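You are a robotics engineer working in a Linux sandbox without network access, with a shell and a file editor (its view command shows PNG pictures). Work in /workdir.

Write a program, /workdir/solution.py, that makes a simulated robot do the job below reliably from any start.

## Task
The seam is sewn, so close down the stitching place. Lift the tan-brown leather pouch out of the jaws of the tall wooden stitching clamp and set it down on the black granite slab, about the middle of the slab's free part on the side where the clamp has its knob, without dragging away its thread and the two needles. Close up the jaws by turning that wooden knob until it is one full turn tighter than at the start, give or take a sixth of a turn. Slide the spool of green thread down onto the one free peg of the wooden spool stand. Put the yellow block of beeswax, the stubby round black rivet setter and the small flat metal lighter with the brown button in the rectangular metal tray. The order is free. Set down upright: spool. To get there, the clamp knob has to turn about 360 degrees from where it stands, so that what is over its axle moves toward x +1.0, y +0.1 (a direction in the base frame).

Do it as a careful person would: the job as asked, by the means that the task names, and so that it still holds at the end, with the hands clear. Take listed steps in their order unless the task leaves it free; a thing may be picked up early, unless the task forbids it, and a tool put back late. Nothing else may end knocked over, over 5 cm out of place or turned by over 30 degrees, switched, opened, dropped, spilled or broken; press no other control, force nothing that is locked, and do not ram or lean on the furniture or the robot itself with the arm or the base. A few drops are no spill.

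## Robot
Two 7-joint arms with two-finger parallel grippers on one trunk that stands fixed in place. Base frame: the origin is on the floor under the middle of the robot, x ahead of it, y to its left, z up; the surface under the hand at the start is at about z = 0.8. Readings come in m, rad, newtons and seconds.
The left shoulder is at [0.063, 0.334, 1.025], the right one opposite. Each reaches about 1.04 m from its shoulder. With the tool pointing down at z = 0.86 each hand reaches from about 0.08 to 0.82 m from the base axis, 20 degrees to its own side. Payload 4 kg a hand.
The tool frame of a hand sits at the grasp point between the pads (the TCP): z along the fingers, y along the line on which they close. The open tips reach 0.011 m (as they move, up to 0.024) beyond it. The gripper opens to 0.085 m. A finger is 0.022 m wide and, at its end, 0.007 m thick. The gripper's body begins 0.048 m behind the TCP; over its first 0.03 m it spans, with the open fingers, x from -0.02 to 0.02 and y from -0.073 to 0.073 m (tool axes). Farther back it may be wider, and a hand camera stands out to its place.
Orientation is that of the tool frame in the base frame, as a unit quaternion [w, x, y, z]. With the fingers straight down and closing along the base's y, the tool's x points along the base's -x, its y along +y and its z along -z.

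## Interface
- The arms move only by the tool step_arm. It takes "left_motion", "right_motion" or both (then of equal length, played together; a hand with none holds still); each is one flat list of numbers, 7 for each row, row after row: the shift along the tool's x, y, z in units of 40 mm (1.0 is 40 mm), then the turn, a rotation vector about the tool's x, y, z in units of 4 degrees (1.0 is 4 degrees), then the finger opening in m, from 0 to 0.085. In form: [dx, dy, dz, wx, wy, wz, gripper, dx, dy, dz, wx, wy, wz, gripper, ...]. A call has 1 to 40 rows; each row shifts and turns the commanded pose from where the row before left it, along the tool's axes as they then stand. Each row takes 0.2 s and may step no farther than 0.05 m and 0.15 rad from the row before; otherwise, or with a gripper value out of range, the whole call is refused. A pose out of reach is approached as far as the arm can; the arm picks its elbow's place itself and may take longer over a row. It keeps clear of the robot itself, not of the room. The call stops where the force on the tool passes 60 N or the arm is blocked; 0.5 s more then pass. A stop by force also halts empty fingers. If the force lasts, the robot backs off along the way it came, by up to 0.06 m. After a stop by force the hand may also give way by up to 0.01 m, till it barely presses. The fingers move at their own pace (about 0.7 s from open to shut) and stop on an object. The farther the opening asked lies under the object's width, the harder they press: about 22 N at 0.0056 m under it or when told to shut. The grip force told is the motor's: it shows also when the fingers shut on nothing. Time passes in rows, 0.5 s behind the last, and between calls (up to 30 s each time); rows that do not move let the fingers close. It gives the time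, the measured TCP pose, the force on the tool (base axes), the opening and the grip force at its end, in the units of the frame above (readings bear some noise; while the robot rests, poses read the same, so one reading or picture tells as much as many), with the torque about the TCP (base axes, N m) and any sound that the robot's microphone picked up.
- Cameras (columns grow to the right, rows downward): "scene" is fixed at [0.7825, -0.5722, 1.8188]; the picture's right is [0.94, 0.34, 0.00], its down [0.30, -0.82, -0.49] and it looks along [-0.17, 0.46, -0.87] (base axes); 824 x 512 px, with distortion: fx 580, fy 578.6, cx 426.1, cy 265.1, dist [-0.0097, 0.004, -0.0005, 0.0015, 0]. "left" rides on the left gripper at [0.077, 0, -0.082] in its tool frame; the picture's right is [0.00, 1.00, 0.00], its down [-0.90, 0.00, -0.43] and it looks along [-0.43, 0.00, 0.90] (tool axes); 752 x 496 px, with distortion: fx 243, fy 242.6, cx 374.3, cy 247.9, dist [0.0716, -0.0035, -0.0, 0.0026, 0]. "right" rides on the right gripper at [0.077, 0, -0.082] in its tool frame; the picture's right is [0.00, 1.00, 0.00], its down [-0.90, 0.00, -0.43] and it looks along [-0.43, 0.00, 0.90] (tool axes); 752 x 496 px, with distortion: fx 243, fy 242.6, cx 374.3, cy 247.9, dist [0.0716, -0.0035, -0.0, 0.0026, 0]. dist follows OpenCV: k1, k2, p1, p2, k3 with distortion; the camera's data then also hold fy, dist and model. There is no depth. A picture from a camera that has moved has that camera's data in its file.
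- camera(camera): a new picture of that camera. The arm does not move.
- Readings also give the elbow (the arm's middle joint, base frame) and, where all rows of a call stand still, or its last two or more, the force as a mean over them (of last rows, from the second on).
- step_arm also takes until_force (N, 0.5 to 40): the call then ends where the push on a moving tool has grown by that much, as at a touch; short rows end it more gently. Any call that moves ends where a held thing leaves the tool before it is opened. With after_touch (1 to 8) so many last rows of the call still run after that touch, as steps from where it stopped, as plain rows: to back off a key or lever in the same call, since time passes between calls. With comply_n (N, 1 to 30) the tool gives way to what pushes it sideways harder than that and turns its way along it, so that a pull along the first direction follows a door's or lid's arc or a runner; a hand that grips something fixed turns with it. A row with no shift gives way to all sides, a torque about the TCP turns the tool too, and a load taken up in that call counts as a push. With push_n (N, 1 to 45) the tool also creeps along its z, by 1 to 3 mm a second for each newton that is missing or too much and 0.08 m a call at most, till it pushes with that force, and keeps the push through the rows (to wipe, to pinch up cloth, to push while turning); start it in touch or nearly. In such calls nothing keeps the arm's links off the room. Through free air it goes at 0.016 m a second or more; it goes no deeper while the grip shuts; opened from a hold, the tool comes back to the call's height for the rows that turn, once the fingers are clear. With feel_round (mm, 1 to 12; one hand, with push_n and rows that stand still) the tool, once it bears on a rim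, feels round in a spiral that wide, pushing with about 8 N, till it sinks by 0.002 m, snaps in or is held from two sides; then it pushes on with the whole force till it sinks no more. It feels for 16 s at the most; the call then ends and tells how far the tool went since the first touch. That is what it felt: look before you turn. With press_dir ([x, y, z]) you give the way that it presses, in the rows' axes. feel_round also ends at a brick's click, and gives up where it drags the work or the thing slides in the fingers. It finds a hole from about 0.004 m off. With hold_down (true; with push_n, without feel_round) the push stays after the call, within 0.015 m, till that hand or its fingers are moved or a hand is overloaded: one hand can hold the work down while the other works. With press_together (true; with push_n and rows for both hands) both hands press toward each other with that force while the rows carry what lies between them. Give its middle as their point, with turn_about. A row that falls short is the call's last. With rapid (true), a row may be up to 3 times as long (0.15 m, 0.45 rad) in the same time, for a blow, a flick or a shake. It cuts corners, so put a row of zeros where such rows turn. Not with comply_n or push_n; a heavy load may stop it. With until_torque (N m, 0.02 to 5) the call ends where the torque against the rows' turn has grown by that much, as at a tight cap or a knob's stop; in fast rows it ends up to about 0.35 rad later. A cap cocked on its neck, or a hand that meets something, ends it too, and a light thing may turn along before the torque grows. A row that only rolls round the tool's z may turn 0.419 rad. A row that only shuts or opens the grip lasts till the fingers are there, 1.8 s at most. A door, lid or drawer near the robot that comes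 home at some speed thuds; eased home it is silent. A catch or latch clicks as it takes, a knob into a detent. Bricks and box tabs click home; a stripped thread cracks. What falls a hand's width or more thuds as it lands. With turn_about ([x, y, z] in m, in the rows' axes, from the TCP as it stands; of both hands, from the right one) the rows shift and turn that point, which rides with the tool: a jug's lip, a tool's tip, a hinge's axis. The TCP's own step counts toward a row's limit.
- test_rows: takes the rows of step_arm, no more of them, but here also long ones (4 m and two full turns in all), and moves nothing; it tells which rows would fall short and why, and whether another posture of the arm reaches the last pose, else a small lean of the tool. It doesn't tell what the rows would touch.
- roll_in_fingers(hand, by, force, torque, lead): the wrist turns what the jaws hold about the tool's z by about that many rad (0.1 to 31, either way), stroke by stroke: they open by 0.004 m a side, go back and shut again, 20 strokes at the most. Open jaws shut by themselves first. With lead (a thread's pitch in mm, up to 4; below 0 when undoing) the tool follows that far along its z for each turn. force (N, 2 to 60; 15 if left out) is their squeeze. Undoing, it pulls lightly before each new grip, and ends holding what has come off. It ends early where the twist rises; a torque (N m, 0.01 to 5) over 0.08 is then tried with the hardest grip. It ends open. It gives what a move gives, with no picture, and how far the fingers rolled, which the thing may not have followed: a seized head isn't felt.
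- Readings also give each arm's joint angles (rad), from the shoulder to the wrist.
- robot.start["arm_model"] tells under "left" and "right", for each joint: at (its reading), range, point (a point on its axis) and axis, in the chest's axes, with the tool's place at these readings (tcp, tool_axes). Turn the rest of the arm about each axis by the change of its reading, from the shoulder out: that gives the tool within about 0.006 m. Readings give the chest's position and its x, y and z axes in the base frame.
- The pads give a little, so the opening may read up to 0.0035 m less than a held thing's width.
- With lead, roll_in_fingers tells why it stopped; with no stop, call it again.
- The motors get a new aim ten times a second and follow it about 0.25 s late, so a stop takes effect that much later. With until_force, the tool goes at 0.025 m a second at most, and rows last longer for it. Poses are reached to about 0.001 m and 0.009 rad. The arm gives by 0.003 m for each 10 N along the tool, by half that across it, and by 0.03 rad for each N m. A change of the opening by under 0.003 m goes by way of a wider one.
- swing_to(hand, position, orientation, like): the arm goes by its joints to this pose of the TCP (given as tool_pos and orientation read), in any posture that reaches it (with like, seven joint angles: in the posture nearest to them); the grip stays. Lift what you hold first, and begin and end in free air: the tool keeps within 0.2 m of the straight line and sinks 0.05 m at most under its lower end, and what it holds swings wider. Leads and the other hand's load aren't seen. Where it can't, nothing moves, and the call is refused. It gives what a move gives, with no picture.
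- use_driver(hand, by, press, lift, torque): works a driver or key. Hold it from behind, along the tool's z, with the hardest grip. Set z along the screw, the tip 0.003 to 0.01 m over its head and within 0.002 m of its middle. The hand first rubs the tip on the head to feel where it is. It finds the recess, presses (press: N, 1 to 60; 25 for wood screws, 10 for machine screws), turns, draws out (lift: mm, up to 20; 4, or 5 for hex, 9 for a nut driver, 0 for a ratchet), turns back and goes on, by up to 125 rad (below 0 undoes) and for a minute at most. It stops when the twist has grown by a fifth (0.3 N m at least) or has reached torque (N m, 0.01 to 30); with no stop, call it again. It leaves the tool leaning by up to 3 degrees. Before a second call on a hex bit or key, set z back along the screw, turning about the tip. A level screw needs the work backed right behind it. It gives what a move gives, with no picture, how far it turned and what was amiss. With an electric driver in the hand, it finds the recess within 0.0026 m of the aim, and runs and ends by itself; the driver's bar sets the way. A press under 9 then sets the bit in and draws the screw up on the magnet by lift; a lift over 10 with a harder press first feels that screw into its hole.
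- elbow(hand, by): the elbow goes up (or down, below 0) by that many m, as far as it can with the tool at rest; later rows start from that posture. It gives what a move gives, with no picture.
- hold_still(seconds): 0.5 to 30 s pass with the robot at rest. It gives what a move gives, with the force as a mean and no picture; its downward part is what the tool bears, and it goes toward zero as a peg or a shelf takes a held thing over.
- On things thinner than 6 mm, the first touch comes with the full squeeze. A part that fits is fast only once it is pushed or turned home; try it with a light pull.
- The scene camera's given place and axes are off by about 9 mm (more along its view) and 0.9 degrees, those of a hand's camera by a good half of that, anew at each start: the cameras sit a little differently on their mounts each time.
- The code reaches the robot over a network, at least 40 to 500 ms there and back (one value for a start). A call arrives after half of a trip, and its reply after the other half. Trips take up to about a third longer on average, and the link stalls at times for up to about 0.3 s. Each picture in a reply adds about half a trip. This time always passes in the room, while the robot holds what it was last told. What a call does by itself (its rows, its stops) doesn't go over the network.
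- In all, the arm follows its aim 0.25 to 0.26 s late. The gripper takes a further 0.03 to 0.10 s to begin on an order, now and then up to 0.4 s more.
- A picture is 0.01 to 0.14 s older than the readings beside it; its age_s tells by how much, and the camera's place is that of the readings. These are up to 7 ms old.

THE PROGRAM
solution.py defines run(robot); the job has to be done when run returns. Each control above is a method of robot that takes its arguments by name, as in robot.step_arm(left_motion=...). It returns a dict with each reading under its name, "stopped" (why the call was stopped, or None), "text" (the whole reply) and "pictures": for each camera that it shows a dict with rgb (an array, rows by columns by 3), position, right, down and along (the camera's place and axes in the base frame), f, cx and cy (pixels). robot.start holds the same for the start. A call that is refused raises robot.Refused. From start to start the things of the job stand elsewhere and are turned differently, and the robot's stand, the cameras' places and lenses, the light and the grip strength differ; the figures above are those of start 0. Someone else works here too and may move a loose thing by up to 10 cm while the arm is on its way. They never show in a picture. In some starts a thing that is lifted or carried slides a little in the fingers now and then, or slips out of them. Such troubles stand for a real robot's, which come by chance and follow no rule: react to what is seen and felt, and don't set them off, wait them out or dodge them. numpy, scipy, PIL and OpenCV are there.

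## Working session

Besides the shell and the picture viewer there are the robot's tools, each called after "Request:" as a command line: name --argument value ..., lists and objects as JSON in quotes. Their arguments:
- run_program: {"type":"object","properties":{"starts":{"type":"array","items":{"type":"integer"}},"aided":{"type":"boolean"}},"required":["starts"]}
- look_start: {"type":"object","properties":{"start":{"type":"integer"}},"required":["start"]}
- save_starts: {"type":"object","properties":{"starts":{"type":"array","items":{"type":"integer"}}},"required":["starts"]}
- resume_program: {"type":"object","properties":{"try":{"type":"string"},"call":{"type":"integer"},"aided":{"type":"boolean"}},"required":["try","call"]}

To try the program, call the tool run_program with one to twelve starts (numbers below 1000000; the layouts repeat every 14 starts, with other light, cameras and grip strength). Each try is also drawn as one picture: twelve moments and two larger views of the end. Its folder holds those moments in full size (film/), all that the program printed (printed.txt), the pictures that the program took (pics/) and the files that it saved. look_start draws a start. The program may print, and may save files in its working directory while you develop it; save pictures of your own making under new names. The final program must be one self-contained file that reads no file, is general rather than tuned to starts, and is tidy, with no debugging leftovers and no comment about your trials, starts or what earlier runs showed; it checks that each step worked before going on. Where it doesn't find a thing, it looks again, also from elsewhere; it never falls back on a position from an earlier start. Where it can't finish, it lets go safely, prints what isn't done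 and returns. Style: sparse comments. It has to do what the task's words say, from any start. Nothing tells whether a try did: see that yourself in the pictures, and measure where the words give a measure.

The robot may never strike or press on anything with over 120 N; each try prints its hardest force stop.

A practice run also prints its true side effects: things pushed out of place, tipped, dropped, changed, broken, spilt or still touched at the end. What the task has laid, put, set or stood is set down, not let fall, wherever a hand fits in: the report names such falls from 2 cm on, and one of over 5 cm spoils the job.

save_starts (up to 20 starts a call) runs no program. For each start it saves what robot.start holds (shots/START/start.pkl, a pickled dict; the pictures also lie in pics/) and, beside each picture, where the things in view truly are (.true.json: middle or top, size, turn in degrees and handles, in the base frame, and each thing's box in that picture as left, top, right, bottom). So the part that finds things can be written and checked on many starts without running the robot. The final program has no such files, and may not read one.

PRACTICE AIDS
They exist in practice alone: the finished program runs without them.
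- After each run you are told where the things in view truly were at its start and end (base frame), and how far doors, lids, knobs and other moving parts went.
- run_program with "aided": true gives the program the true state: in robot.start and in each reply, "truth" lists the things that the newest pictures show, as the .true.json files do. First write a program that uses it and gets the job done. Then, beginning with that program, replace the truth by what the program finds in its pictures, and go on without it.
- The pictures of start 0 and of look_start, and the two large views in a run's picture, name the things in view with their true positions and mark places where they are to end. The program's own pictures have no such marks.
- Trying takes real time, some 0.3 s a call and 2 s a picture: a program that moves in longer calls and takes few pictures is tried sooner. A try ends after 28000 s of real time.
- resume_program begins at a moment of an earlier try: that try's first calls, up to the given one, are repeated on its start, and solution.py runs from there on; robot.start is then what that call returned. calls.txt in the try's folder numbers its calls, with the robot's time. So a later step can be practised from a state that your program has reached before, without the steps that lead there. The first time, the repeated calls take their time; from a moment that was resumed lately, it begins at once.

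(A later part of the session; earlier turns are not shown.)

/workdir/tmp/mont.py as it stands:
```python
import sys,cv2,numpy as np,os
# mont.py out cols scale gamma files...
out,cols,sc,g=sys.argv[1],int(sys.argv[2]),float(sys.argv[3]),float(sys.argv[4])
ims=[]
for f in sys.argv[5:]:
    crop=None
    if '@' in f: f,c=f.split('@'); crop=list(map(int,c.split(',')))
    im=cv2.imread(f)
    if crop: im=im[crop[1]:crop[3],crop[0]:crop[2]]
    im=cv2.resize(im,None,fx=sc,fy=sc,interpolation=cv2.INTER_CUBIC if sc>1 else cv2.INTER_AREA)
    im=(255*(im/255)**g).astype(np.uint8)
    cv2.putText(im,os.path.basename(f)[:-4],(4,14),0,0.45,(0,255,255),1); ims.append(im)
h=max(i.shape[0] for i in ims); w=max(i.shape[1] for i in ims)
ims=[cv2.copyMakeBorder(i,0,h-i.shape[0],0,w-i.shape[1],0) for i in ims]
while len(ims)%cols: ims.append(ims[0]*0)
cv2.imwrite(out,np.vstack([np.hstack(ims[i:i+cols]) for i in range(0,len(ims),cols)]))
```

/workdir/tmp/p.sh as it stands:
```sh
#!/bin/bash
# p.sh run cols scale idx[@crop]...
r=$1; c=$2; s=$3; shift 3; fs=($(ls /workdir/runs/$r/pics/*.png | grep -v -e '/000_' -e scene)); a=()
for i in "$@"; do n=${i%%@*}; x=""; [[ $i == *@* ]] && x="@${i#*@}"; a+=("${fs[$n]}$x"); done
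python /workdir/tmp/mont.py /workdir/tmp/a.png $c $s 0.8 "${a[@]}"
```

View /workdir/tmp/a.png

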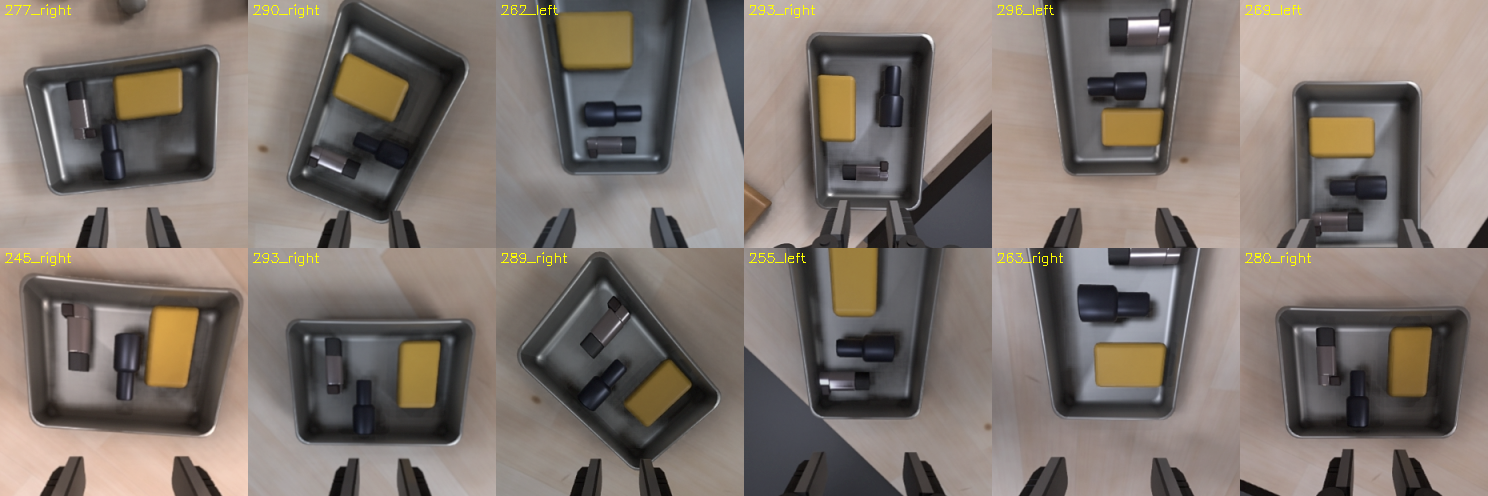

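View /workdir/runs/029_start840009/film.png

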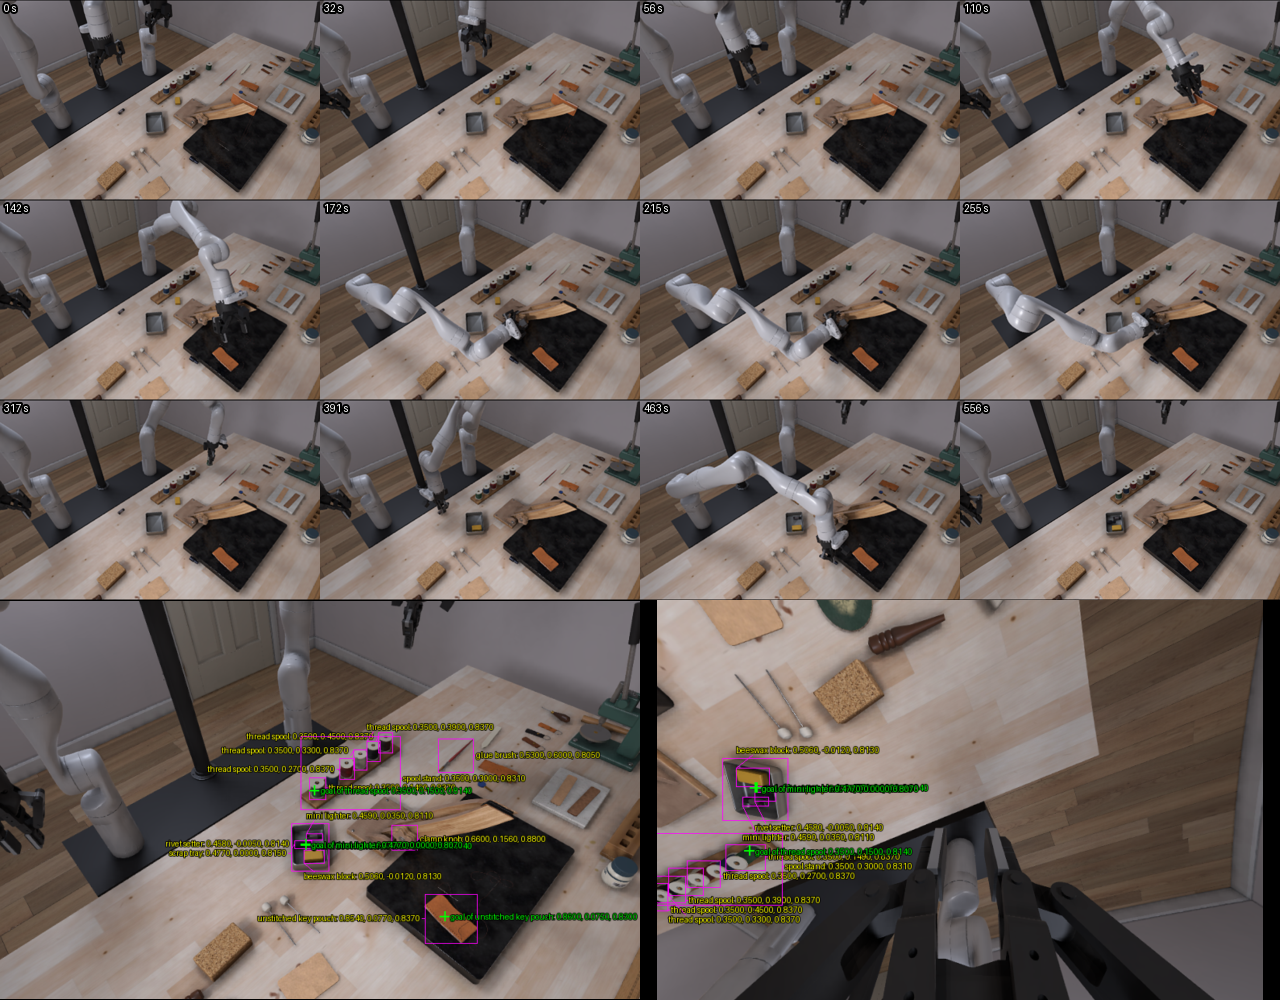

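Request:
run_program --starts '[980005,980007,980019,980021,980000,980001,980002,980003,980009,980013]'

```text
start 980005: the program ran to its end; ended at 497 s after 211 calls; force stops 0; side effects: none; picture: runs/030_start980005/film.png
truly, at the start (base frame, m): unstitched key pouch middle [0.755, 0.247, 1.06], turned -87.0 degrees; granite slab east end top [0.81, 0.125, 0.83], turned -90.0 degrees; clamp knob middle [0.61, 0.203, 0.88], turned to 0.0 degrees (shut -660.0, open 1800.0); thread spool middle [0.392, 0.312, 0.823], turned -106.0 degrees; sixth spool peg top [0.3, 0.2, 0.814], turned -90.0 degrees; beeswax block middle [0.428, 0.479, 0.809], turned -19.0 degrees; scrap tray top [0.357, -0.223, 0.804], turned -120.0 degrees; rivet setter middle [0.705, 0.037, 0.81], turned -85.0 degrees; scrap tray middle [0.357, -0.223, 0.815], turned -120.0 degrees; mini lighter middle [0.335, -0.105, 0.806], turned -34.0 degrees; lighter button middle [0.339, -0.087, 0.806], slid to -0.0 (shut 0.0, open 0.003); wool dauber middle [0.537, -0.143, 0.807], turned 112.0 degrees; thread spool middle [0.3, 0.26, 0.837], turned -10.0 degrees; wool dauber middle [0.552, -0.094, 0.807], turned 120.0 degrees; thread spool middle [0.3, 0.32, 0.837], turned -30.0 degrees; sanding block middle [0.505, -0.27, 0.815], turned -85.0 degrees
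truly, at the end (base frame, m): unstitched key pouch middle [0.805, 0.124, 0.837], turned -13.0 degrees; granite slab east end top [0.81, 0.125, 0.83], turned -90.0 degrees; clamp knob middle [0.61, 0.206, 0.88], turned to -357.9 degrees (shut -660.0, open 1800.0); thread spool middle [0.301, 0.199, 0.837], turned -68.0 degrees; sixth spool peg top [0.3, 0.2, 0.814], turned -90.0 degrees; beeswax block middle [0.354, -0.253, 0.813], turned -30.0 degrees; scrap tray top [0.358, -0.221, 0.804], turned -120.0 degrees; rivet setter middle [0.355, -0.194, 0.814], turned 150.0 degrees; scrap tray middle [0.358, -0.221, 0.815], turned -120.0 degrees; mini lighter middle [0.389, -0.2, 0.81], turned -120.0 degrees; thread spool middle [0.3, 0.5, 0.837], turned -90.0 degrees; thread spool middle [0.3, 0.44, 0.837], turned -70.0 degrees; thread spool middle [0.3, 0.38, 0.837], turned -50.0 degrees; thread spool middle [0.3, 0.32, 0.837], turned -30.0 degrees; spool stand middle [0.3, 0.35, 0.831], turned -90.0 degrees; thread spool middle [0.3, 0.26, 0.837], turned -10.0 degrees
truly, parts that move: clamp knob turns from -660 (shut) to 1800 (open) degrees: 0 at the start, -357.9 to 0 on the way, -357.9 at the end; lighter button slides from 0 (shut) to 3 (open) mm: -0 at the start, -0 to -0 on the way, -0 at the end; moving jaw slides from -6 (shut) to 15 (open) mm: 0 at the start, -3 to 0 on the way, -3 at the end

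start 980007: the program ran to its end; ended at 521 s after 226 calls; force stops 0; side effects: none; picture: runs/030_start980007/film.png
truly, at the start (base frame, m): unstitched key pouch middle [0.805, 0.297, 1.06], turned -87.0 degrees; granite slab east end top [0.86, 0.175, 0.83], turned -90.0 degrees; clamp knob middle [0.66, 0.253, 0.88], turned to 0.0 degrees (shut -660.0, open 1800.0); thread spool middle [0.447, 0.269, 0.823], turned 176.0 degrees; sixth spool peg top [0.35, 0.25, 0.814], turned -90.0 degrees; beeswax block middle [0.589, 0.604, 0.809], turned 67.0 degrees; scrap tray top [0.309, -0.111, 0.804], turned 117.0 degrees; rivet setter middle [0.755, 0.087, 0.81], turned -85.0 degrees; scrap tray middle [0.309, -0.111, 0.815], turned 117.0 degrees; mini lighter middle [0.456, 0.168, 0.806], turned -44.0 degrees; thread spool middle [0.35, 0.37, 0.837], turned -30.0 degrees; thread spool middle [0.35, 0.31, 0.837], turned -10.0 degrees; thread spool middle [0.35, 0.43, 0.837], turned -50.0 degrees; thread spool middle [0.35, 0.49, 0.837], turned -70.0 degrees; spool stand middle [0.35, 0.4, 0.831], turned -90.0 degrees; wool dauber middle [0.587, -0.093, 0.807], turned 112.0 degrees
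truly, at the end (base frame, m): unstitched key pouch middle [0.864, 0.181, 0.837], turned -16.0 degrees; granite slab east end top [0.86, 0.175, 0.83], turned -90.0 degrees; clamp knob middle [0.66, 0.256, 0.88], turned to -358.6 degrees (shut -660.0, open 1800.0); thread spool middle [0.351, 0.249, 0.837], turned -124.0 degrees; sixth spool peg top [0.35, 0.25, 0.814], turned -90.0 degrees; beeswax block middle [0.332, -0.132, 0.813], turned 27.0 degrees; scrap tray top [0.309, -0.111, 0.804], turned 117.0 degrees; rivet setter middle [0.304, -0.103, 0.814], turned -63.0 degrees; scrap tray middle [0.309, -0.111, 0.815], turned 117.0 degrees; mini lighter middle [0.309, -0.072, 0.81], turned -63.0 degrees; thread spool middle [0.35, 0.49, 0.837], turned -70.0 degrees; thread spool middle [0.35, 0.43, 0.837], turned -50.0 degrees; thread spool middle [0.35, 0.55, 0.837], turned -90.0 degrees; thread spool middle [0.35, 0.37, 0.837], turned -30.0 degrees; thread spool middle [0.35, 0.31, 0.837], turned -10.0 degrees; spool stand middle [0.35, 0.4, 0.831], turned -90.0 degrees
truly, parts that move: clamp knob turns from -660 (shut) to 1800 (open) degrees: 0 at the start, -358.8 to 0 on the way, -358.6 at the end; moving jaw slides from -6 (shut) to 15 (open) mm: 0 at the start, -3 to 0 on the way, -3 at the end; lighter button slides from 0 (shut) to 3 (open) mm: -0 at the start, -0 to -0 on the way, -0 at the end; orange pouch flap turns from 0 (shut) to 165 (open) degrees: -0 at the start, -0 to -0 on the way, -0 at the end

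start 980019: the program ran to its end; ended at 569 s after 222 calls; force stops 0; side effects: none; picture: runs/030_start980019/film.png
truly, at the start (base frame, m): unstitched key pouch middle [0.755, 0.247, 1.06], turned -87.0 degrees; granite slab east end top [0.81, 0.125, 0.83], turned -90.0 degrees; clamp knob middle [0.61, 0.203, 0.88], turned to 0.0 degrees (shut -660.0, open 1800.0); thread spool middle [0.392, 0.312, 0.823], turned -106.0 degrees; sixth spool peg top [0.3, 0.2, 0.814], turned -90.0 degrees; beeswax block middle [0.428, 0.479, 0.809], turned -19.0 degrees; scrap tray top [0.357, -0.223, 0.804], turned -120.0 degrees; rivet setter middle [0.705, 0.037, 0.81], turned -85.0 degrees; scrap tray middle [0.357, -0.223, 0.815], turned -120.0 degrees; mini lighter middle [0.335, -0.105, 0.806], turned -34.0 degrees; thread spool middle [0.3, 0.26, 0.837], turned -10.0 degrees; moving jaw middle [0.659, 0.223, 0.935], slid to 0.0 (shut -0.006, open 0.015); thread spool middle [0.3, 0.32, 0.837], turned -30.0 degrees; lighter button middle [0.339, -0.087, 0.806], slid to -0.0 (shut 0.0, open 0.003); thread spool middle [0.3, 0.38, 0.837], turned -50.0 degrees; wool dauber middle [0.537, -0.143, 0.807], turned 112.0 degrees
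truly, at the end (base frame, m): unstitched key pouch middle [0.803, 0.126, 0.837], turned -11.0 degrees; granite slab east end top [0.81, 0.125, 0.83], turned -90.0 degrees; clamp knob middle [0.61, 0.206, 0.88], turned to -357.9 degrees (shut -660.0, open 1800.0); thread spool middle [0.301, 0.2, 0.837], turned -46.0 degrees; sixth spool peg top [0.3, 0.2, 0.814], turned -90.0 degrees; beeswax block middle [0.352, -0.253, 0.813], turned -29.0 degrees; scrap tray top [0.356, -0.223, 0.804], turned -119.0 degrees; rivet setter middle [0.353, -0.196, 0.814], turned 151.0 degrees; scrap tray middle [0.356, -0.223, 0.815], turned -119.0 degrees; mini lighter middle [0.387, -0.2, 0.81], turned -119.0 degrees; thread spool middle [0.3, 0.5, 0.837], turned -90.0 degrees; thread spool middle [0.3, 0.44, 0.837], turned -70.0 degrees; thread spool middle [0.3, 0.38, 0.837], turned -50.0 degrees; thread spool middle [0.3, 0.32, 0.837], turned -30.0 degrees; spool stand middle [0.3, 0.35, 0.831], turned -90.0 degrees; edge slicker middle [0.538, -0.42, 0.812], turned -8.0 degrees
truly, parts that move: clamp knob turns from -660 (shut) to 1800 (open) degrees: 0 at the start, -357.9 to 0 on the way, -357.9 at the end; moving jaw slides from -6 (shut) to 15 (open) mm: 0 at the start, -3 to 0 on the way, -3 at the end; lighter button slides from 0 (shut) to 3 (open) mm: -0 at the start, -0 to -0 on the way, -0 at the end

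start 980021: the program ran to its end; ended at 506 s after 237 calls; force stops 0; side effects: none; picture: runs/030_start980021/film.png
truly, at the start (base frame, m): unstitched key pouch middle [0.805, 0.297, 1.06], turned -87.0 degrees; granite slab east end top [0.86, 0.175, 0.83], turned -90.0 degrees; clamp knob middle [0.66, 0.253, 0.88], turned to 0.0 degrees (shut -660.0, open 1800.0); thread spool middle [0.447, 0.269, 0.823], turned 176.0 degrees; sixth spool peg top [0.35, 0.25, 0.814], turned -90.0 degrees; beeswax block middle [0.589, 0.604, 0.809], turned 67.0 degrees; scrap tray top [0.309, -0.111, 0.804], turned 117.0 degrees; rivet setter middle [0.755, 0.087, 0.81], turned -85.0 degrees; scrap tray middle [0.309, -0.111, 0.815], turned 117.0 degrees; mini lighter middle [0.456, 0.168, 0.806], turned -44.0 degrees; wool dauber middle [0.602, -0.044, 0.807], turned 120.0 degrees; wool dauber middle [0.587, -0.093, 0.807], turned 112.0 degrees; thread spool middle [0.35, 0.31, 0.837], turned -10.0 degrees; thread spool middle [0.35, 0.37, 0.837], turned -30.0 degrees; thread spool middle [0.35, 0.43, 0.837], turned -50.0 degrees; sanding block middle [0.555, -0.22, 0.815], turned -85.0 degrees
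truly, at the end (base frame, m): unstitched key pouch middle [0.857, 0.182, 0.837], turned 12.0 degrees; granite slab east end top [0.86, 0.175, 0.83], turned -90.0 degrees; clamp knob middle [0.66, 0.256, 0.88], turned to -361.4 degrees (shut -660.0, open 1800.0); thread spool middle [0.351, 0.249, 0.837], turned -117.0 degrees; sixth spool peg top [0.35, 0.25, 0.814], turned -90.0 degrees; beeswax block middle [0.333, -0.132, 0.813], turned 27.0 degrees; scrap tray top [0.309, -0.111, 0.804], turned 117.0 degrees; rivet setter middle [0.304, -0.104, 0.814], turned -63.0 degrees; scrap tray middle [0.309, -0.111, 0.815], turned 117.0 degrees; mini lighter middle [0.306, -0.071, 0.81], turned -63.0 degrees; thread spool middle [0.35, 0.49, 0.837], turned -70.0 degrees; thread spool middle [0.35, 0.43, 0.837], turned -50.0 degrees; thread spool middle [0.35, 0.55, 0.837], turned -90.0 degrees; thread spool middle [0.35, 0.37, 0.837], turned -30.0 degrees; spool stand middle [0.35, 0.4, 0.831], turned -90.0 degrees; thread spool middle [0.35, 0.31, 0.837], turned -10.0 degrees
truly, parts that move: clamp knob turns from -660 (shut) to 1800 (open) degrees: 0 at the start, -361.7 to 0 on the way, -361.4 at the end; moving jaw slides from -6 (shut) to 15 (open) mm: 0 at the start, -3 to 0 on the way, -3 at the end; lighter button slides from 0 (shut) to 3 (open) mm: -0 at the start, -0 to -0 on the way, -0 at the end; orange pouch flap turns from 0 (shut) to 165 (open) degrees: -0 at the start, -0 to -0 on the way, -0 at the end

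start 980000: the program ran to its end; ended at 491 s after 242 calls; force stops 0; side effects: none; picture: runs/030_start980000/film.png
truly, at the start (base frame, m): unstitched key pouch middle [0.905, -0.003, 1.06], turned -87.0 degrees; granite slab east end top [0.96, -0.125, 0.83], turned -90.0 degrees; clamp knob middle [0.76, -0.047, 0.88], turned to 0.0 degrees (shut -660.0, open 1800.0); thread spool middle [0.544, 0.35, 0.823], turned 22.0 degrees; sixth spool peg top [0.45, -0.05, 0.814], turned -90.0 degrees; beeswax block middle [0.649, 0.224, 0.809], turned -83.0 degrees; scrap tray top [0.549, -0.376, 0.804], turned -88.0 degrees; rivet setter middle [0.855, -0.213, 0.81], turned -85.0 degrees; scrap tray middle [0.549, -0.376, 0.815], turned -88.0 degrees; mini lighter middle [0.637, -0.244, 0.806], turned 100.0 degrees; thread spool middle [0.45, 0.07, 0.837], turned -30.0 degrees; thread spool middle [0.45, 0.13, 0.837], turned -50.0 degrees; thread spool middle [0.45, 0.01, 0.837], turned -10.0 degrees; thread spool middle [0.45, 0.19, 0.837], turned -70.0 degrees; spool stand middle [0.45, 0.1, 0.831], turned -90.0 degrees; thread spool middle [0.45, 0.25, 0.837], turned -90.0 degrees
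truly, at the end (base frame, m): unstitched key pouch middle [0.954, -0.126, 0.837], turned -12.0 degrees; granite slab east end top [0.96, -0.125, 0.83], turned -90.0 degrees; clamp knob middle [0.76, -0.044, 0.88], turned to -360.8 degrees (shut -660.0, open 1800.0); thread spool middle [0.449, -0.05, 0.837], turned 63.0 degrees; sixth spool peg top [0.45, -0.05, 0.814], turned -90.0 degrees; beeswax block middle [0.57, -0.395, 0.813], turned -89.0 degrees; scrap tray top [0.549, -0.377, 0.804], turned -88.0 degrees; rivet setter middle [0.533, -0.412, 0.814], turned 91.0 degrees; scrap tray middle [0.549, -0.377, 0.815], turned -88.0 degrees; mini lighter middle [0.564, -0.342, 0.81], turned 91.0 degrees; thread spool middle [0.45, 0.25, 0.837], turned -90.0 degrees; lighter button middle [0.547, -0.349, 0.81], slid to -0.0 (shut 0.0, open 0.003)
truly, parts that move: clamp knob turns from -660 (shut) to 1800 (open) degrees: 0 at the start, -360.8 to 0 on the way, -360.8 at the end; lighter button slides from 0 (shut) to 3 (open) mm: -0 at the start, -0 to -0 on the way, -0 at the end; moving jaw slides from -6 (shut) to 15 (open) mm: 0 at the start, -3 to 0 on the way, -3 at the end

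start 980001: the program ran to its end; ended at 517 s after 233 calls; force stops 0; side effects: none; picture: runs/030_start980001/film.png
truly, at the start (base frame, m): unstitched key pouch middle [0.855, 0.147, 1.06], turned -87.0 degrees; granite slab east end top [0.91, 0.025, 0.83], turned -90.0 degrees; clamp knob middle [0.71, 0.103, 0.88], turned to 0.0 degrees (shut -660.0, open 1800.0); thread spool middle [0.523, 0.276, 0.823], turned 69.0 degrees; sixth spool peg top [0.4, 0.1, 0.814], turned -90.0 degrees; beeswax block middle [0.646, 0.358, 0.809], turned 131.0 degrees; scrap tray top [0.42, -0.277, 0.804], turned 166.0 degrees; rivet setter middle [0.805, -0.063, 0.81], turned -85.0 degrees; scrap tray middle [0.42, -0.277, 0.815], turned 166.0 degrees; mini lighter middle [0.356, -0.097, 0.806], turned 60.0 degrees; lighter button middle [0.338, -0.094, 0.806], slid to -0.0 (shut 0.0, open 0.003); thread spool middle [0.4, 0.16, 0.837], turned -10.0 degrees; thread spool middle [0.4, 0.22, 0.837], turned -30.0 degrees; thread spool middle [0.4, 0.28, 0.837], turned -50.0 degrees; thread spool middle [0.4, 0.34, 0.837], turned -70.0 degrees; spool stand middle [0.4, 0.25, 0.831], turned -90.0 degrees
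truly, at the end (base frame, m): unstitched key pouch middle [0.905, 0.022, 0.837], turned -24.0 degrees; granite slab east end top [0.91, 0.025, 0.83], turned -90.0 degrees; clamp knob middle [0.71, 0.106, 0.88], turned to -358.1 degrees (shut -660.0, open 1800.0); thread spool middle [0.4, 0.1, 0.837], turned 109.0 degrees; sixth spool peg top [0.4, 0.1, 0.814], turned -90.0 degrees; beeswax block middle [0.45, -0.273, 0.813], turned 76.0 degrees; scrap tray top [0.42, -0.277, 0.804], turned 166.0 degrees; rivet setter middle [0.404, -0.288, 0.814], turned 166.0 degrees; scrap tray middle [0.42, -0.277, 0.815], turned 166.0 degrees; mini lighter middle [0.389, -0.251, 0.81], turned -14.0 degrees; thread spool middle [0.4, 0.4, 0.837], turned -90.0 degrees; thread spool middle [0.4, 0.34, 0.837], turned -70.0 degrees; thread spool middle [0.4, 0.28, 0.837], turned -50.0 degrees; thread spool middle [0.4, 0.22, 0.837], turned -30.0 degrees; glue brush middle [0.58, 0.55, 0.805], turned -86.0 degrees; spool stand middle [0.4, 0.25, 0.831], turned -90.0 degrees
truly, parts that move: clamp knob turns from -660 (shut) to 1800 (open) degrees: 0 at the start, -358.1 to 0 on the way, -358.1 at the end; lighter button slides from 0 (shut) to 3 (open) mm: -0 at the start, -0 to -0 on the way, -0 at the end; moving jaw slides from -6 (shut) to 15 (open) mm: 0 at the start, -3 to 0 on the way, -3 at the end; orange pouch flap turns from 0 (shut) to 165 (open) degrees: -0 at the start, -0 to -0 on the way, -0 at the end

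start 980002: the program ran to its end; ended at 512 s after 233 calls; force stops 0; side effects: none; picture: runs/030_start980002/film.png
truly, at the start (base frame, m): unstitched key pouch middle [0.755, 0.047, 1.06], turned -87.0 degrees; granite slab east end top [0.81, -0.075, 0.83], turned -90.0 degrees; clamp knob middle [0.61, 0.003, 0.88], turned to 0.0 degrees (shut -660.0, open 1800.0); thread spool middle [0.384, 0.11, 0.823], turned -72.0 degrees; sixth spool peg top [0.3, 0.0, 0.814], turned -90.0 degrees; beeswax block middle [0.445, 0.229, 0.809], turned 173.0 degrees; scrap tray top [0.249, -0.294, 0.804], turned 63.0 degrees; rivet setter middle [0.705, -0.163, 0.81], turned -85.0 degrees; scrap tray middle [0.249, -0.294, 0.815], turned 63.0 degrees; mini lighter middle [0.323, -0.064, 0.806], turned 97.0 degrees; thread spool middle [0.3, 0.12, 0.837], turned -30.0 degrees; thread spool middle [0.3, 0.06, 0.837], turned -10.0 degrees; thread spool middle [0.3, 0.18, 0.837], turned -50.0 degrees; thread spool middle [0.3, 0.24, 0.837], turned -70.0 degrees; spool stand middle [0.3, 0.15, 0.831], turned -90.0 degrees; wool dauber middle [0.552, -0.294, 0.807], turned 120.0 degrees
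truly, at the end (base frame, m): unstitched key pouch middle [0.806, -0.077, 0.837], turned -13.0 degrees; granite slab east end top [0.81, -0.075, 0.83], turned -90.0 degrees; clamp knob middle [0.61, 0.006, 0.88], turned to -360.3 degrees (shut -660.0, open 1800.0); thread spool middle [0.302, -0.001, 0.837], turned -2.0 degrees; sixth spool peg top [0.3, 0.0, 0.814], turned -90.0 degrees; beeswax block middle [0.247, -0.324, 0.813], turned 153.0 degrees; scrap tray top [0.249, -0.294, 0.804], turned 63.0 degrees; rivet setter middle [0.259, -0.279, 0.814], turned 64.0 degrees; scrap tray middle [0.249, -0.294, 0.815], turned 63.0 degrees; mini lighter middle [0.272, -0.255, 0.81], turned -118.0 degrees; sanding block middle [0.505, -0.47, 0.815], turned -85.0 degrees; thread spool middle [0.3, 0.3, 0.837], turned -90.0 degrees; glue brush middle [0.48, 0.45, 0.805], turned -86.0 degrees; wool dauber middle [0.537, -0.343, 0.807], turned 112.0 degrees; edge slicker middle [0.538, -0.62, 0.812], turned -8.0 degrees; thread spool middle [0.3, 0.24, 0.837], turned -70.0 degrees
truly, parts that move: clamp knob turns from -660 (shut) to 1800 (open) degrees: 0 at the start, -360.3 to 0 on the way, -360.3 at the end; lighter button slides from 0 (shut) to 3 (open) mm: -0 at the start, -0 to -0 on the way, -0 at the end; moving jaw slides from -6 (shut) to 15 (open) mm: 0 at the start, -3 to 0 on the way, -3 at the end

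start 980003: the program ran to its end; ended at 603 s after 279 calls; force stops 0; side effects: spool tipped; picture: runs/030_start980003/film.png
truly, at the start (base frame, m): unstitched key pouch middle [0.805, -0.003, 1.06], turned -87.0 degrees; granite slab east end top [0.86, -0.125, 0.83], turned -90.0 degrees; clamp knob middle [0.66, -0.047, 0.88], turned to 0.0 degrees (shut -660.0, open 1800.0); thread spool middle [0.437, 0.114, 0.823], turned -169.0 degrees; sixth spool peg top [0.35, -0.05, 0.814], turned -90.0 degrees; beeswax block middle [0.419, 0.22, 0.809], turned -94.0 degrees; scrap tray top [0.291, -0.201, 0.804], turned -48.0 degrees; rivet setter middle [0.755, -0.213, 0.81], turned -85.0 degrees; scrap tray middle [0.291, -0.201, 0.815], turned -48.0 degrees; mini lighter middle [0.478, -0.027, 0.806], turned 169.0 degrees; thread spool middle [0.35, 0.13, 0.837], turned -50.0 degrees; thread spool middle [0.35, 0.07, 0.837], turned -30.0 degrees; thread spool middle [0.35, 0.19, 0.837], turned -70.0 degrees; thread spool middle [0.35, 0.01, 0.837], turned -10.0 degrees; thread spool middle [0.35, 0.25, 0.837], turned -90.0 degrees; spool stand middle [0.35, 0.1, 0.831], turned -90.0 degrees
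truly, at the end (base frame, m): unstitched key pouch middle [0.855, -0.122, 0.837], turned -10.0 degrees; granite slab east end top [0.86, -0.125, 0.83], turned -90.0 degrees; clamp knob middle [0.66, -0.044, 0.88], turned to -361.1 degrees (shut -660.0, open 1800.0); thread spool middle [0.35, -0.05, 0.837], turned -158.0 degrees; sixth spool peg top [0.35, -0.05, 0.814], turned -90.0 degrees; beeswax block middle [0.317, -0.216, 0.813], turned -139.0 degrees; scrap tray top [0.291, -0.201, 0.804], turned -48.0 degrees; rivet setter middle [0.277, -0.215, 0.814], turned 132.0 degrees; scrap tray middle [0.291, -0.201, 0.815], turned -48.0 degrees; mini lighter middle [0.267, -0.171, 0.81], turned 132.0 degrees; thread spool middle [0.35, 0.25, 0.837], turned -90.0 degrees; sanding block middle [0.555, -0.52, 0.815], turned -85.0 degrees; glue brush middle [0.53, 0.4, 0.805], turned -86.0 degrees; wool dauber middle [0.587, -0.393, 0.807], turned 112.0 degrees; bone folder middle [0.56, 0.56, 0.803], turned -82.0 degrees; wool dauber middle [0.602, -0.344, 0.807], turned 120.0 degrees
truly, parts that move: clamp knob turns from -660 (shut) to 1800 (open) degrees: 0 at the start, -361.4 to 0.1 on the way, -361.1 at the end; lighter button slides from 0 (shut) to 3 (open) mm: -0 at the start, -0 to -0 on the way, -0 at the end; moving jaw slides from -6 (shut) to 15 (open) mm: 0 at the start, -3 to 0 on the way, -3 at the end
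While trying to put the spool on its peg: the left arm stopped: stopped in row 18 (left hand): the held thing left the tool; the commanded pose is now the measured one

start 980009: the program ran to its end; ended at 536 s after 253 calls; force stops 0; side effects: none; picture: runs/030_start980009/film.png
truly, at the start (base frame, m): unstitched key pouch middle [0.805, 0.197, 1.06], turned -87.0 degrees; granite slab east end top [0.86, 0.075, 0.83], turned -90.0 degrees; clamp knob middle [0.66, 0.153, 0.88], turned to 0.0 degrees (shut -660.0, open 1800.0); thread spool middle [0.381, 0.584, 0.823], turned -46.0 degrees; sixth spool peg top [0.35, 0.15, 0.814], turned -90.0 degrees; beeswax block middle [0.446, 0.208, 0.809], turned 136.0 degrees; scrap tray top [0.477, 0.0, 0.804], turned 141.0 degrees; rivet setter middle [0.755, -0.013, 0.81], turned -85.0 degrees; scrap tray middle [0.477, 0.0, 0.815], turned 141.0 degrees; mini lighter middle [0.276, -0.07, 0.806], turned -174.0 degrees; thread spool middle [0.35, 0.21, 0.837], turned -10.0 degrees; thread spool middle [0.35, 0.27, 0.837], turned -30.0 degrees; lighter button middle [0.284, -0.086, 0.806], slid to -0.0 (shut 0.0, open 0.003); thread spool middle [0.35, 0.33, 0.837], turned -50.0 degrees; spool stand middle [0.35, 0.3, 0.831], turned -90.0 degrees; wool dauber middle [0.602, -0.144, 0.807], turned 120.0 degrees
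truly, at the end (base frame, m): unstitched key pouch middle [0.855, 0.077, 0.837], turned -9.0 degrees; granite slab east end top [0.86, 0.075, 0.83], turned -90.0 degrees; clamp knob middle [0.66, 0.156, 0.88], turned to -359.1 degrees (shut -660.0, open 1800.0); thread spool middle [0.35, 0.149, 0.837], turned -46.0 degrees; sixth spool peg top [0.35, 0.15, 0.814], turned -90.0 degrees; beeswax block middle [0.507, -0.008, 0.813], turned -129.0 degrees; scrap tray top [0.477, 0.0, 0.804], turned 141.0 degrees; rivet setter middle [0.461, -0.006, 0.814], turned 141.0 degrees; scrap tray middle [0.477, 0.0, 0.815], turned 141.0 degrees; mini lighter middle [0.459, 0.034, 0.81], turned -39.0 degrees; thread spool middle [0.35, 0.45, 0.837], turned -90.0 degrees; thread spool middle [0.35, 0.39, 0.837], turned -70.0 degrees; thread spool middle [0.35, 0.33, 0.837], turned -50.0 degrees; thread spool middle [0.35, 0.27, 0.837], turned -30.0 degrees; spool stand middle [0.35, 0.3, 0.831], turned -90.0 degrees; glue brush middle [0.53, 0.6, 0.805], turned -86.0 degrees
truly, parts that move: clamp knob turns from -660 (shut) to 1800 (open) degrees: 0 at the start, -359.1 to 0 on the way, -359.1 at the end; lighter button slides from 0 (shut) to 3 (open) mm: -0 at the start, -0 to -0 on the way, -0 at the end; moving jaw slides from -6 (shut) to 15 (open) mm: 0 at the start, -3 to 0 on the way, -3 at the end

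start 980013: the program ran to its end; ended at 523 s after 248 calls; force stops 0; side effects: none; picture: runs/030_start980013/film.png
truly, at the start (base frame, m): unstitched key pouch middle [0.805, 0.197, 1.06], turned -87.0 degrees; granite slab east end top [0.86, 0.075, 0.83], turned -90.0 degrees; clamp knob middle [0.66, 0.153, 0.88], turned to 0.0 degrees (shut -660.0, open 1800.0); thread spool middle [0.386, 0.563, 0.823], turned 177.0 degrees; sixth spool peg top [0.35, 0.15, 0.814], turned -90.0 degrees; beeswax block middle [0.536, 0.329, 0.809], turned -144.0 degrees; scrap tray top [0.36, -0.145, 0.804], turned 118.0 degrees; rivet setter middle [0.755, -0.013, 0.81], turned -85.0 degrees; scrap tray middle [0.36, -0.145, 0.815], turned 118.0 degrees; mini lighter middle [0.486, -0.059, 0.806], turned 12.0 degrees; thread spool middle [0.35, 0.21, 0.837], turned -10.0 degrees; thread spool middle [0.35, 0.27, 0.837], turned -30.0 degrees; lighter button middle [0.476, -0.044, 0.806], slid to -0.0 (shut 0.0, open 0.003); thread spool middle [0.35, 0.33, 0.837], turned -50.0 degrees; spool stand middle [0.35, 0.3, 0.831], turned -90.0 degrees; wool dauber middle [0.587, -0.193, 0.807], turned 112.0 degrees
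truly, at the end (base frame, m): unstitched key pouch middle [0.857, 0.078, 0.837], turned -13.0 degrees; granite slab east end top [0.86, 0.075, 0.83], turned -90.0 degrees; clamp knob middle [0.66, 0.156, 0.88], turned to -360.6 degrees (shut -660.0, open 1800.0); thread spool middle [0.349, 0.15, 0.837], turned -173.0 degrees; sixth spool peg top [0.35, 0.15, 0.814], turned -90.0 degrees; beeswax block middle [0.384, -0.163, 0.813], turned -152.0 degrees; scrap tray top [0.359, -0.143, 0.804], turned 118.0 degrees; rivet setter middle [0.34, -0.141, 0.814], turned 117.0 degrees; scrap tray middle [0.359, -0.143, 0.815], turned 118.0 degrees; mini lighter middle [0.355, -0.104, 0.81], turned 118.0 degrees; thread spool middle [0.35, 0.45, 0.837], turned -90.0 degrees; thread spool middle [0.35, 0.39, 0.837], turned -70.0 degrees; thread spool middle [0.35, 0.33, 0.837], turned -50.0 degrees; thread spool middle [0.35, 0.27, 0.837], turned -30.0 degrees; spool stand middle [0.35, 0.3, 0.831], turned -90.0 degrees; glue brush middle [0.53, 0.6, 0.805], turned -86.0 degrees
truly, parts that move: clamp knob turns from -660 (shut) to 1800 (open) degrees: 0 at the start, -360.6 to 0.1 on the way, -360.6 at the end; lighter button slides from 0 (shut) to 3 (open) mm: -0 at the start, -0 to -0 on the way, -0 at the end; moving jaw slides from -6 (shut) to 15 (open) mm: 0 at the start, -3 to 0 on the way, -3 at the end
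```

```bash
cd /workdir; r=030_start980003; fs=($(ls runs/$r/pics/*.png | grep -v -e /000_ -e scene)); echo ${#fs[@]}; tmp/p.sh $r 3 0.68 23 24 25 26 27 28 29 30 31; n=$(basename ${fs[24]} | cut -c1-3); echo $n; ls runs/$r/pics | sed -n '50,80p' | grep png | tr '\n' ' '; sed -n '125,175p' runs/$r/calls.txt | tr '\n' ';'
```

```text
48
164
146_right.png 155_right.png 160_left.png 164_left.png 176_right.png 178_right.png 182_left.png 187_left.png 199_right.png 203_right.png 209_right.png 216_right.png 219_right.png 222_right.png 227_right.png 235_right.png 125 265.1 s step_arm;126 267.5 s step_arm;127 269.1 s step_arm;128 271.6 s step_arm;129 271.7 s camera;130 273.0 s step_arm;131 279.3 s step_arm;132 285.6 s step_arm;133 285.7 s camera;134 290.8 s step_arm;135 292.7 s step_arm;136 293.9 s step_arm;137 294.0 s camera;138 298.1 s step_arm;139 299.4 s step_arm;140 300.8 s step_arm;141 305.6 s step_arm;142 306.7 s step_arm;143 308.5 s step_arm;144 315.5 s step_arm;145 318.0 s swing_to;146 322.0 s step_arm;147 322.1 s camera;148 326.3 s step_arm;149 326.4 s camera;150 334.2 s step_arm;151 338.8 s step_arm;152 338.9 s camera;153 344.4 s step_arm;154 347.1 s step_arm;155 348.3 s step_arm;156 349.6 s step_arm;157 349.7 s camera;158 354.0 s step_arm;159 355.2 s step_arm;160 356.6 s step_arm;161 360.7 s step_arm;162 364.5 s step_arm;163 365.5 s step_arm;164 367.6 s step_arm;165 375.7 s step_arm;166 379.5 s step_arm;167 379.6 s camera;168 384.8 s step_arm;169 388.5 s step_arm;170 389.8 s step_arm;171 389.9 s camera;172 394.2 s step_arm;173 395.4 s step_arm;174 396.9 s step_arm;175 402.2 s step_arm;
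```

View /workdir/tmp/a.png

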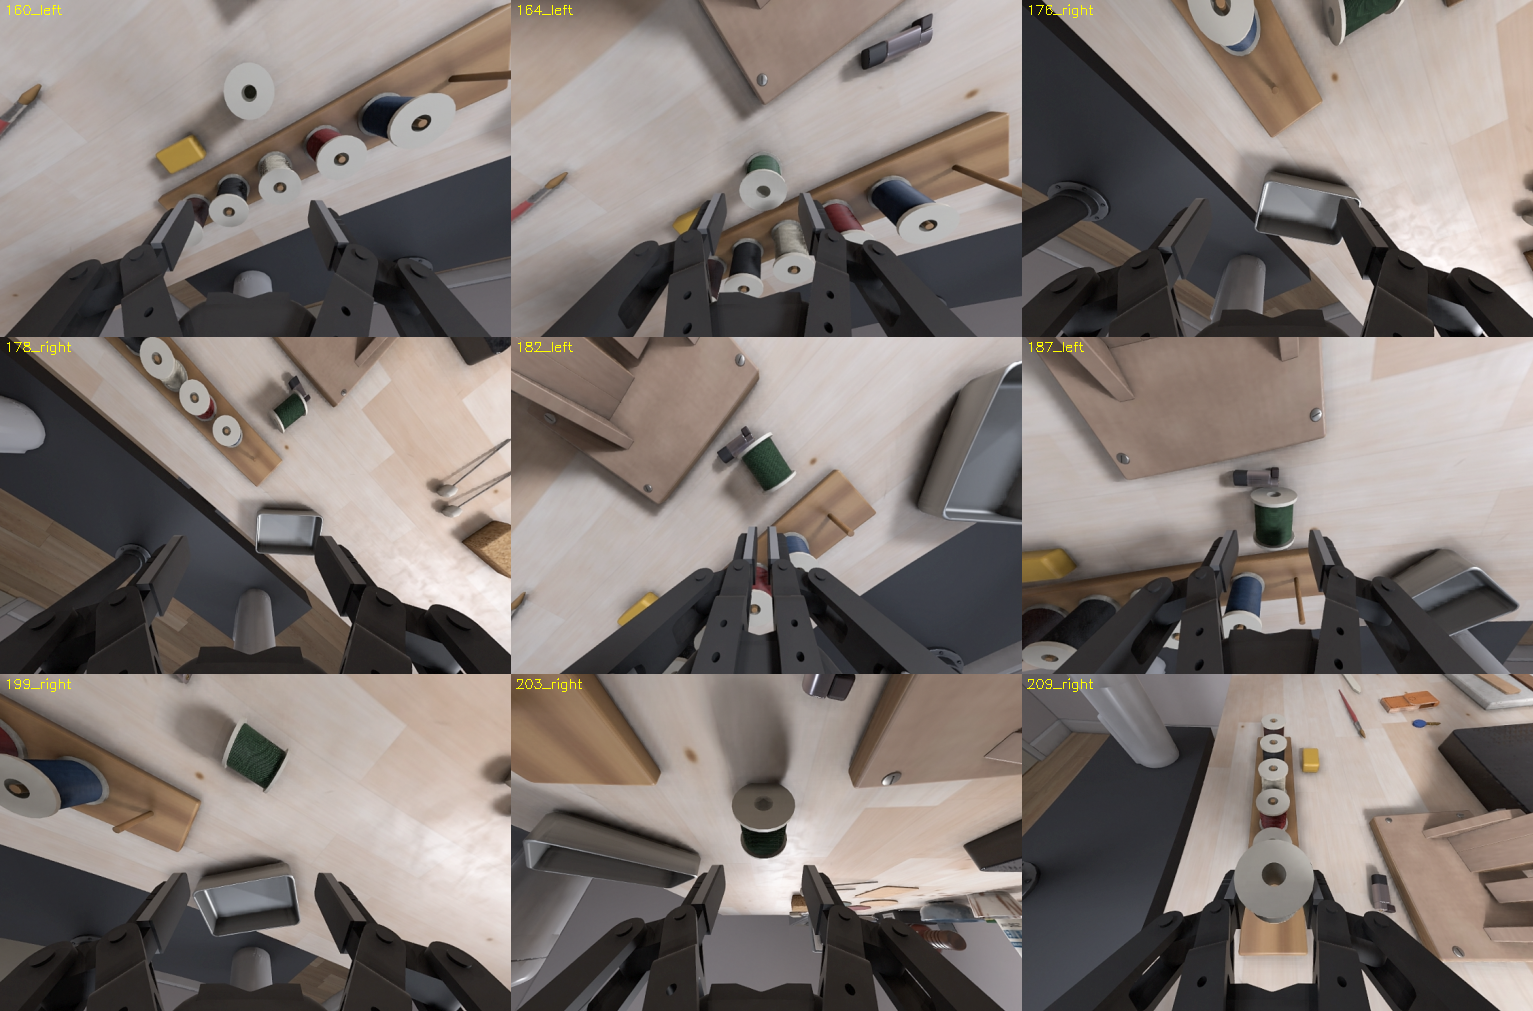

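```bash
cd /workdir && cmp solution.py tmp/final_v2.py && echo same && wc -l solution.py && python -m py_compile solution.py && grep -n -i "debug\|open(\|pickle\|truth" solution.py | head; ls runs | tail -25; sed -n 1,60p solution.py
```

```text
same
1489 solution.py
028_start560003
028_start700002
028_start700003
029_start840000
029_start840001
029_start840002
029_start840003
029_start840004
029_start840006
029_start840008
029_start840009
029_start840010
029_start840011
029_start840012
029_start840013
030_start980000
030_start980001
030_start980002
030_start980003
030_start980005
030_start980007
030_start980009
030_start980013
030_start980019
030_start980021
"""Close down a leather stitching place with a two-armed robot."""
import contextlib
import copy
import functools
import itertools
from collections import namedtuple

import cv2
import numpy as np
from scipy.optimize import least_squares
from scipy.spatial.transform import Rotation

UP = np.array([0.0, 0.0, 1.0])
DEG = np.pi / 180
OPEN = 0.085
BEND = 10 * DEG
CAMERA = np.array([0.077, 0.0, -0.082])


class Trouble(Exception):
    """A step did not work out; it may be tried again."""


class NoWay(Trouble):
    """No clear route was found."""


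def unit(v):
    v = np.asarray(v, float)
    return v / np.linalg.norm(v)


def rot(v):
    return cv2.Rodrigues(np.asarray(v, float))[0]


def rotvec(R):
    return Rotation.from_matrix(R).as_rotvec()


def heading(angle):
    return np.array([np.cos(angle), np.sin(angle), 0.0])


def bearing(v):
    return np.arctan2(v[1], v[0])


def wrap(angle, period=2 * np.pi):
    return (angle + period / 2) % period - period / 2


def at_height(p, z):
    return np.array([p[0], p[1], z], float)


def apart(p, q):
    return np.hypot(p[0] - q[0], p[1] - q[1])
```

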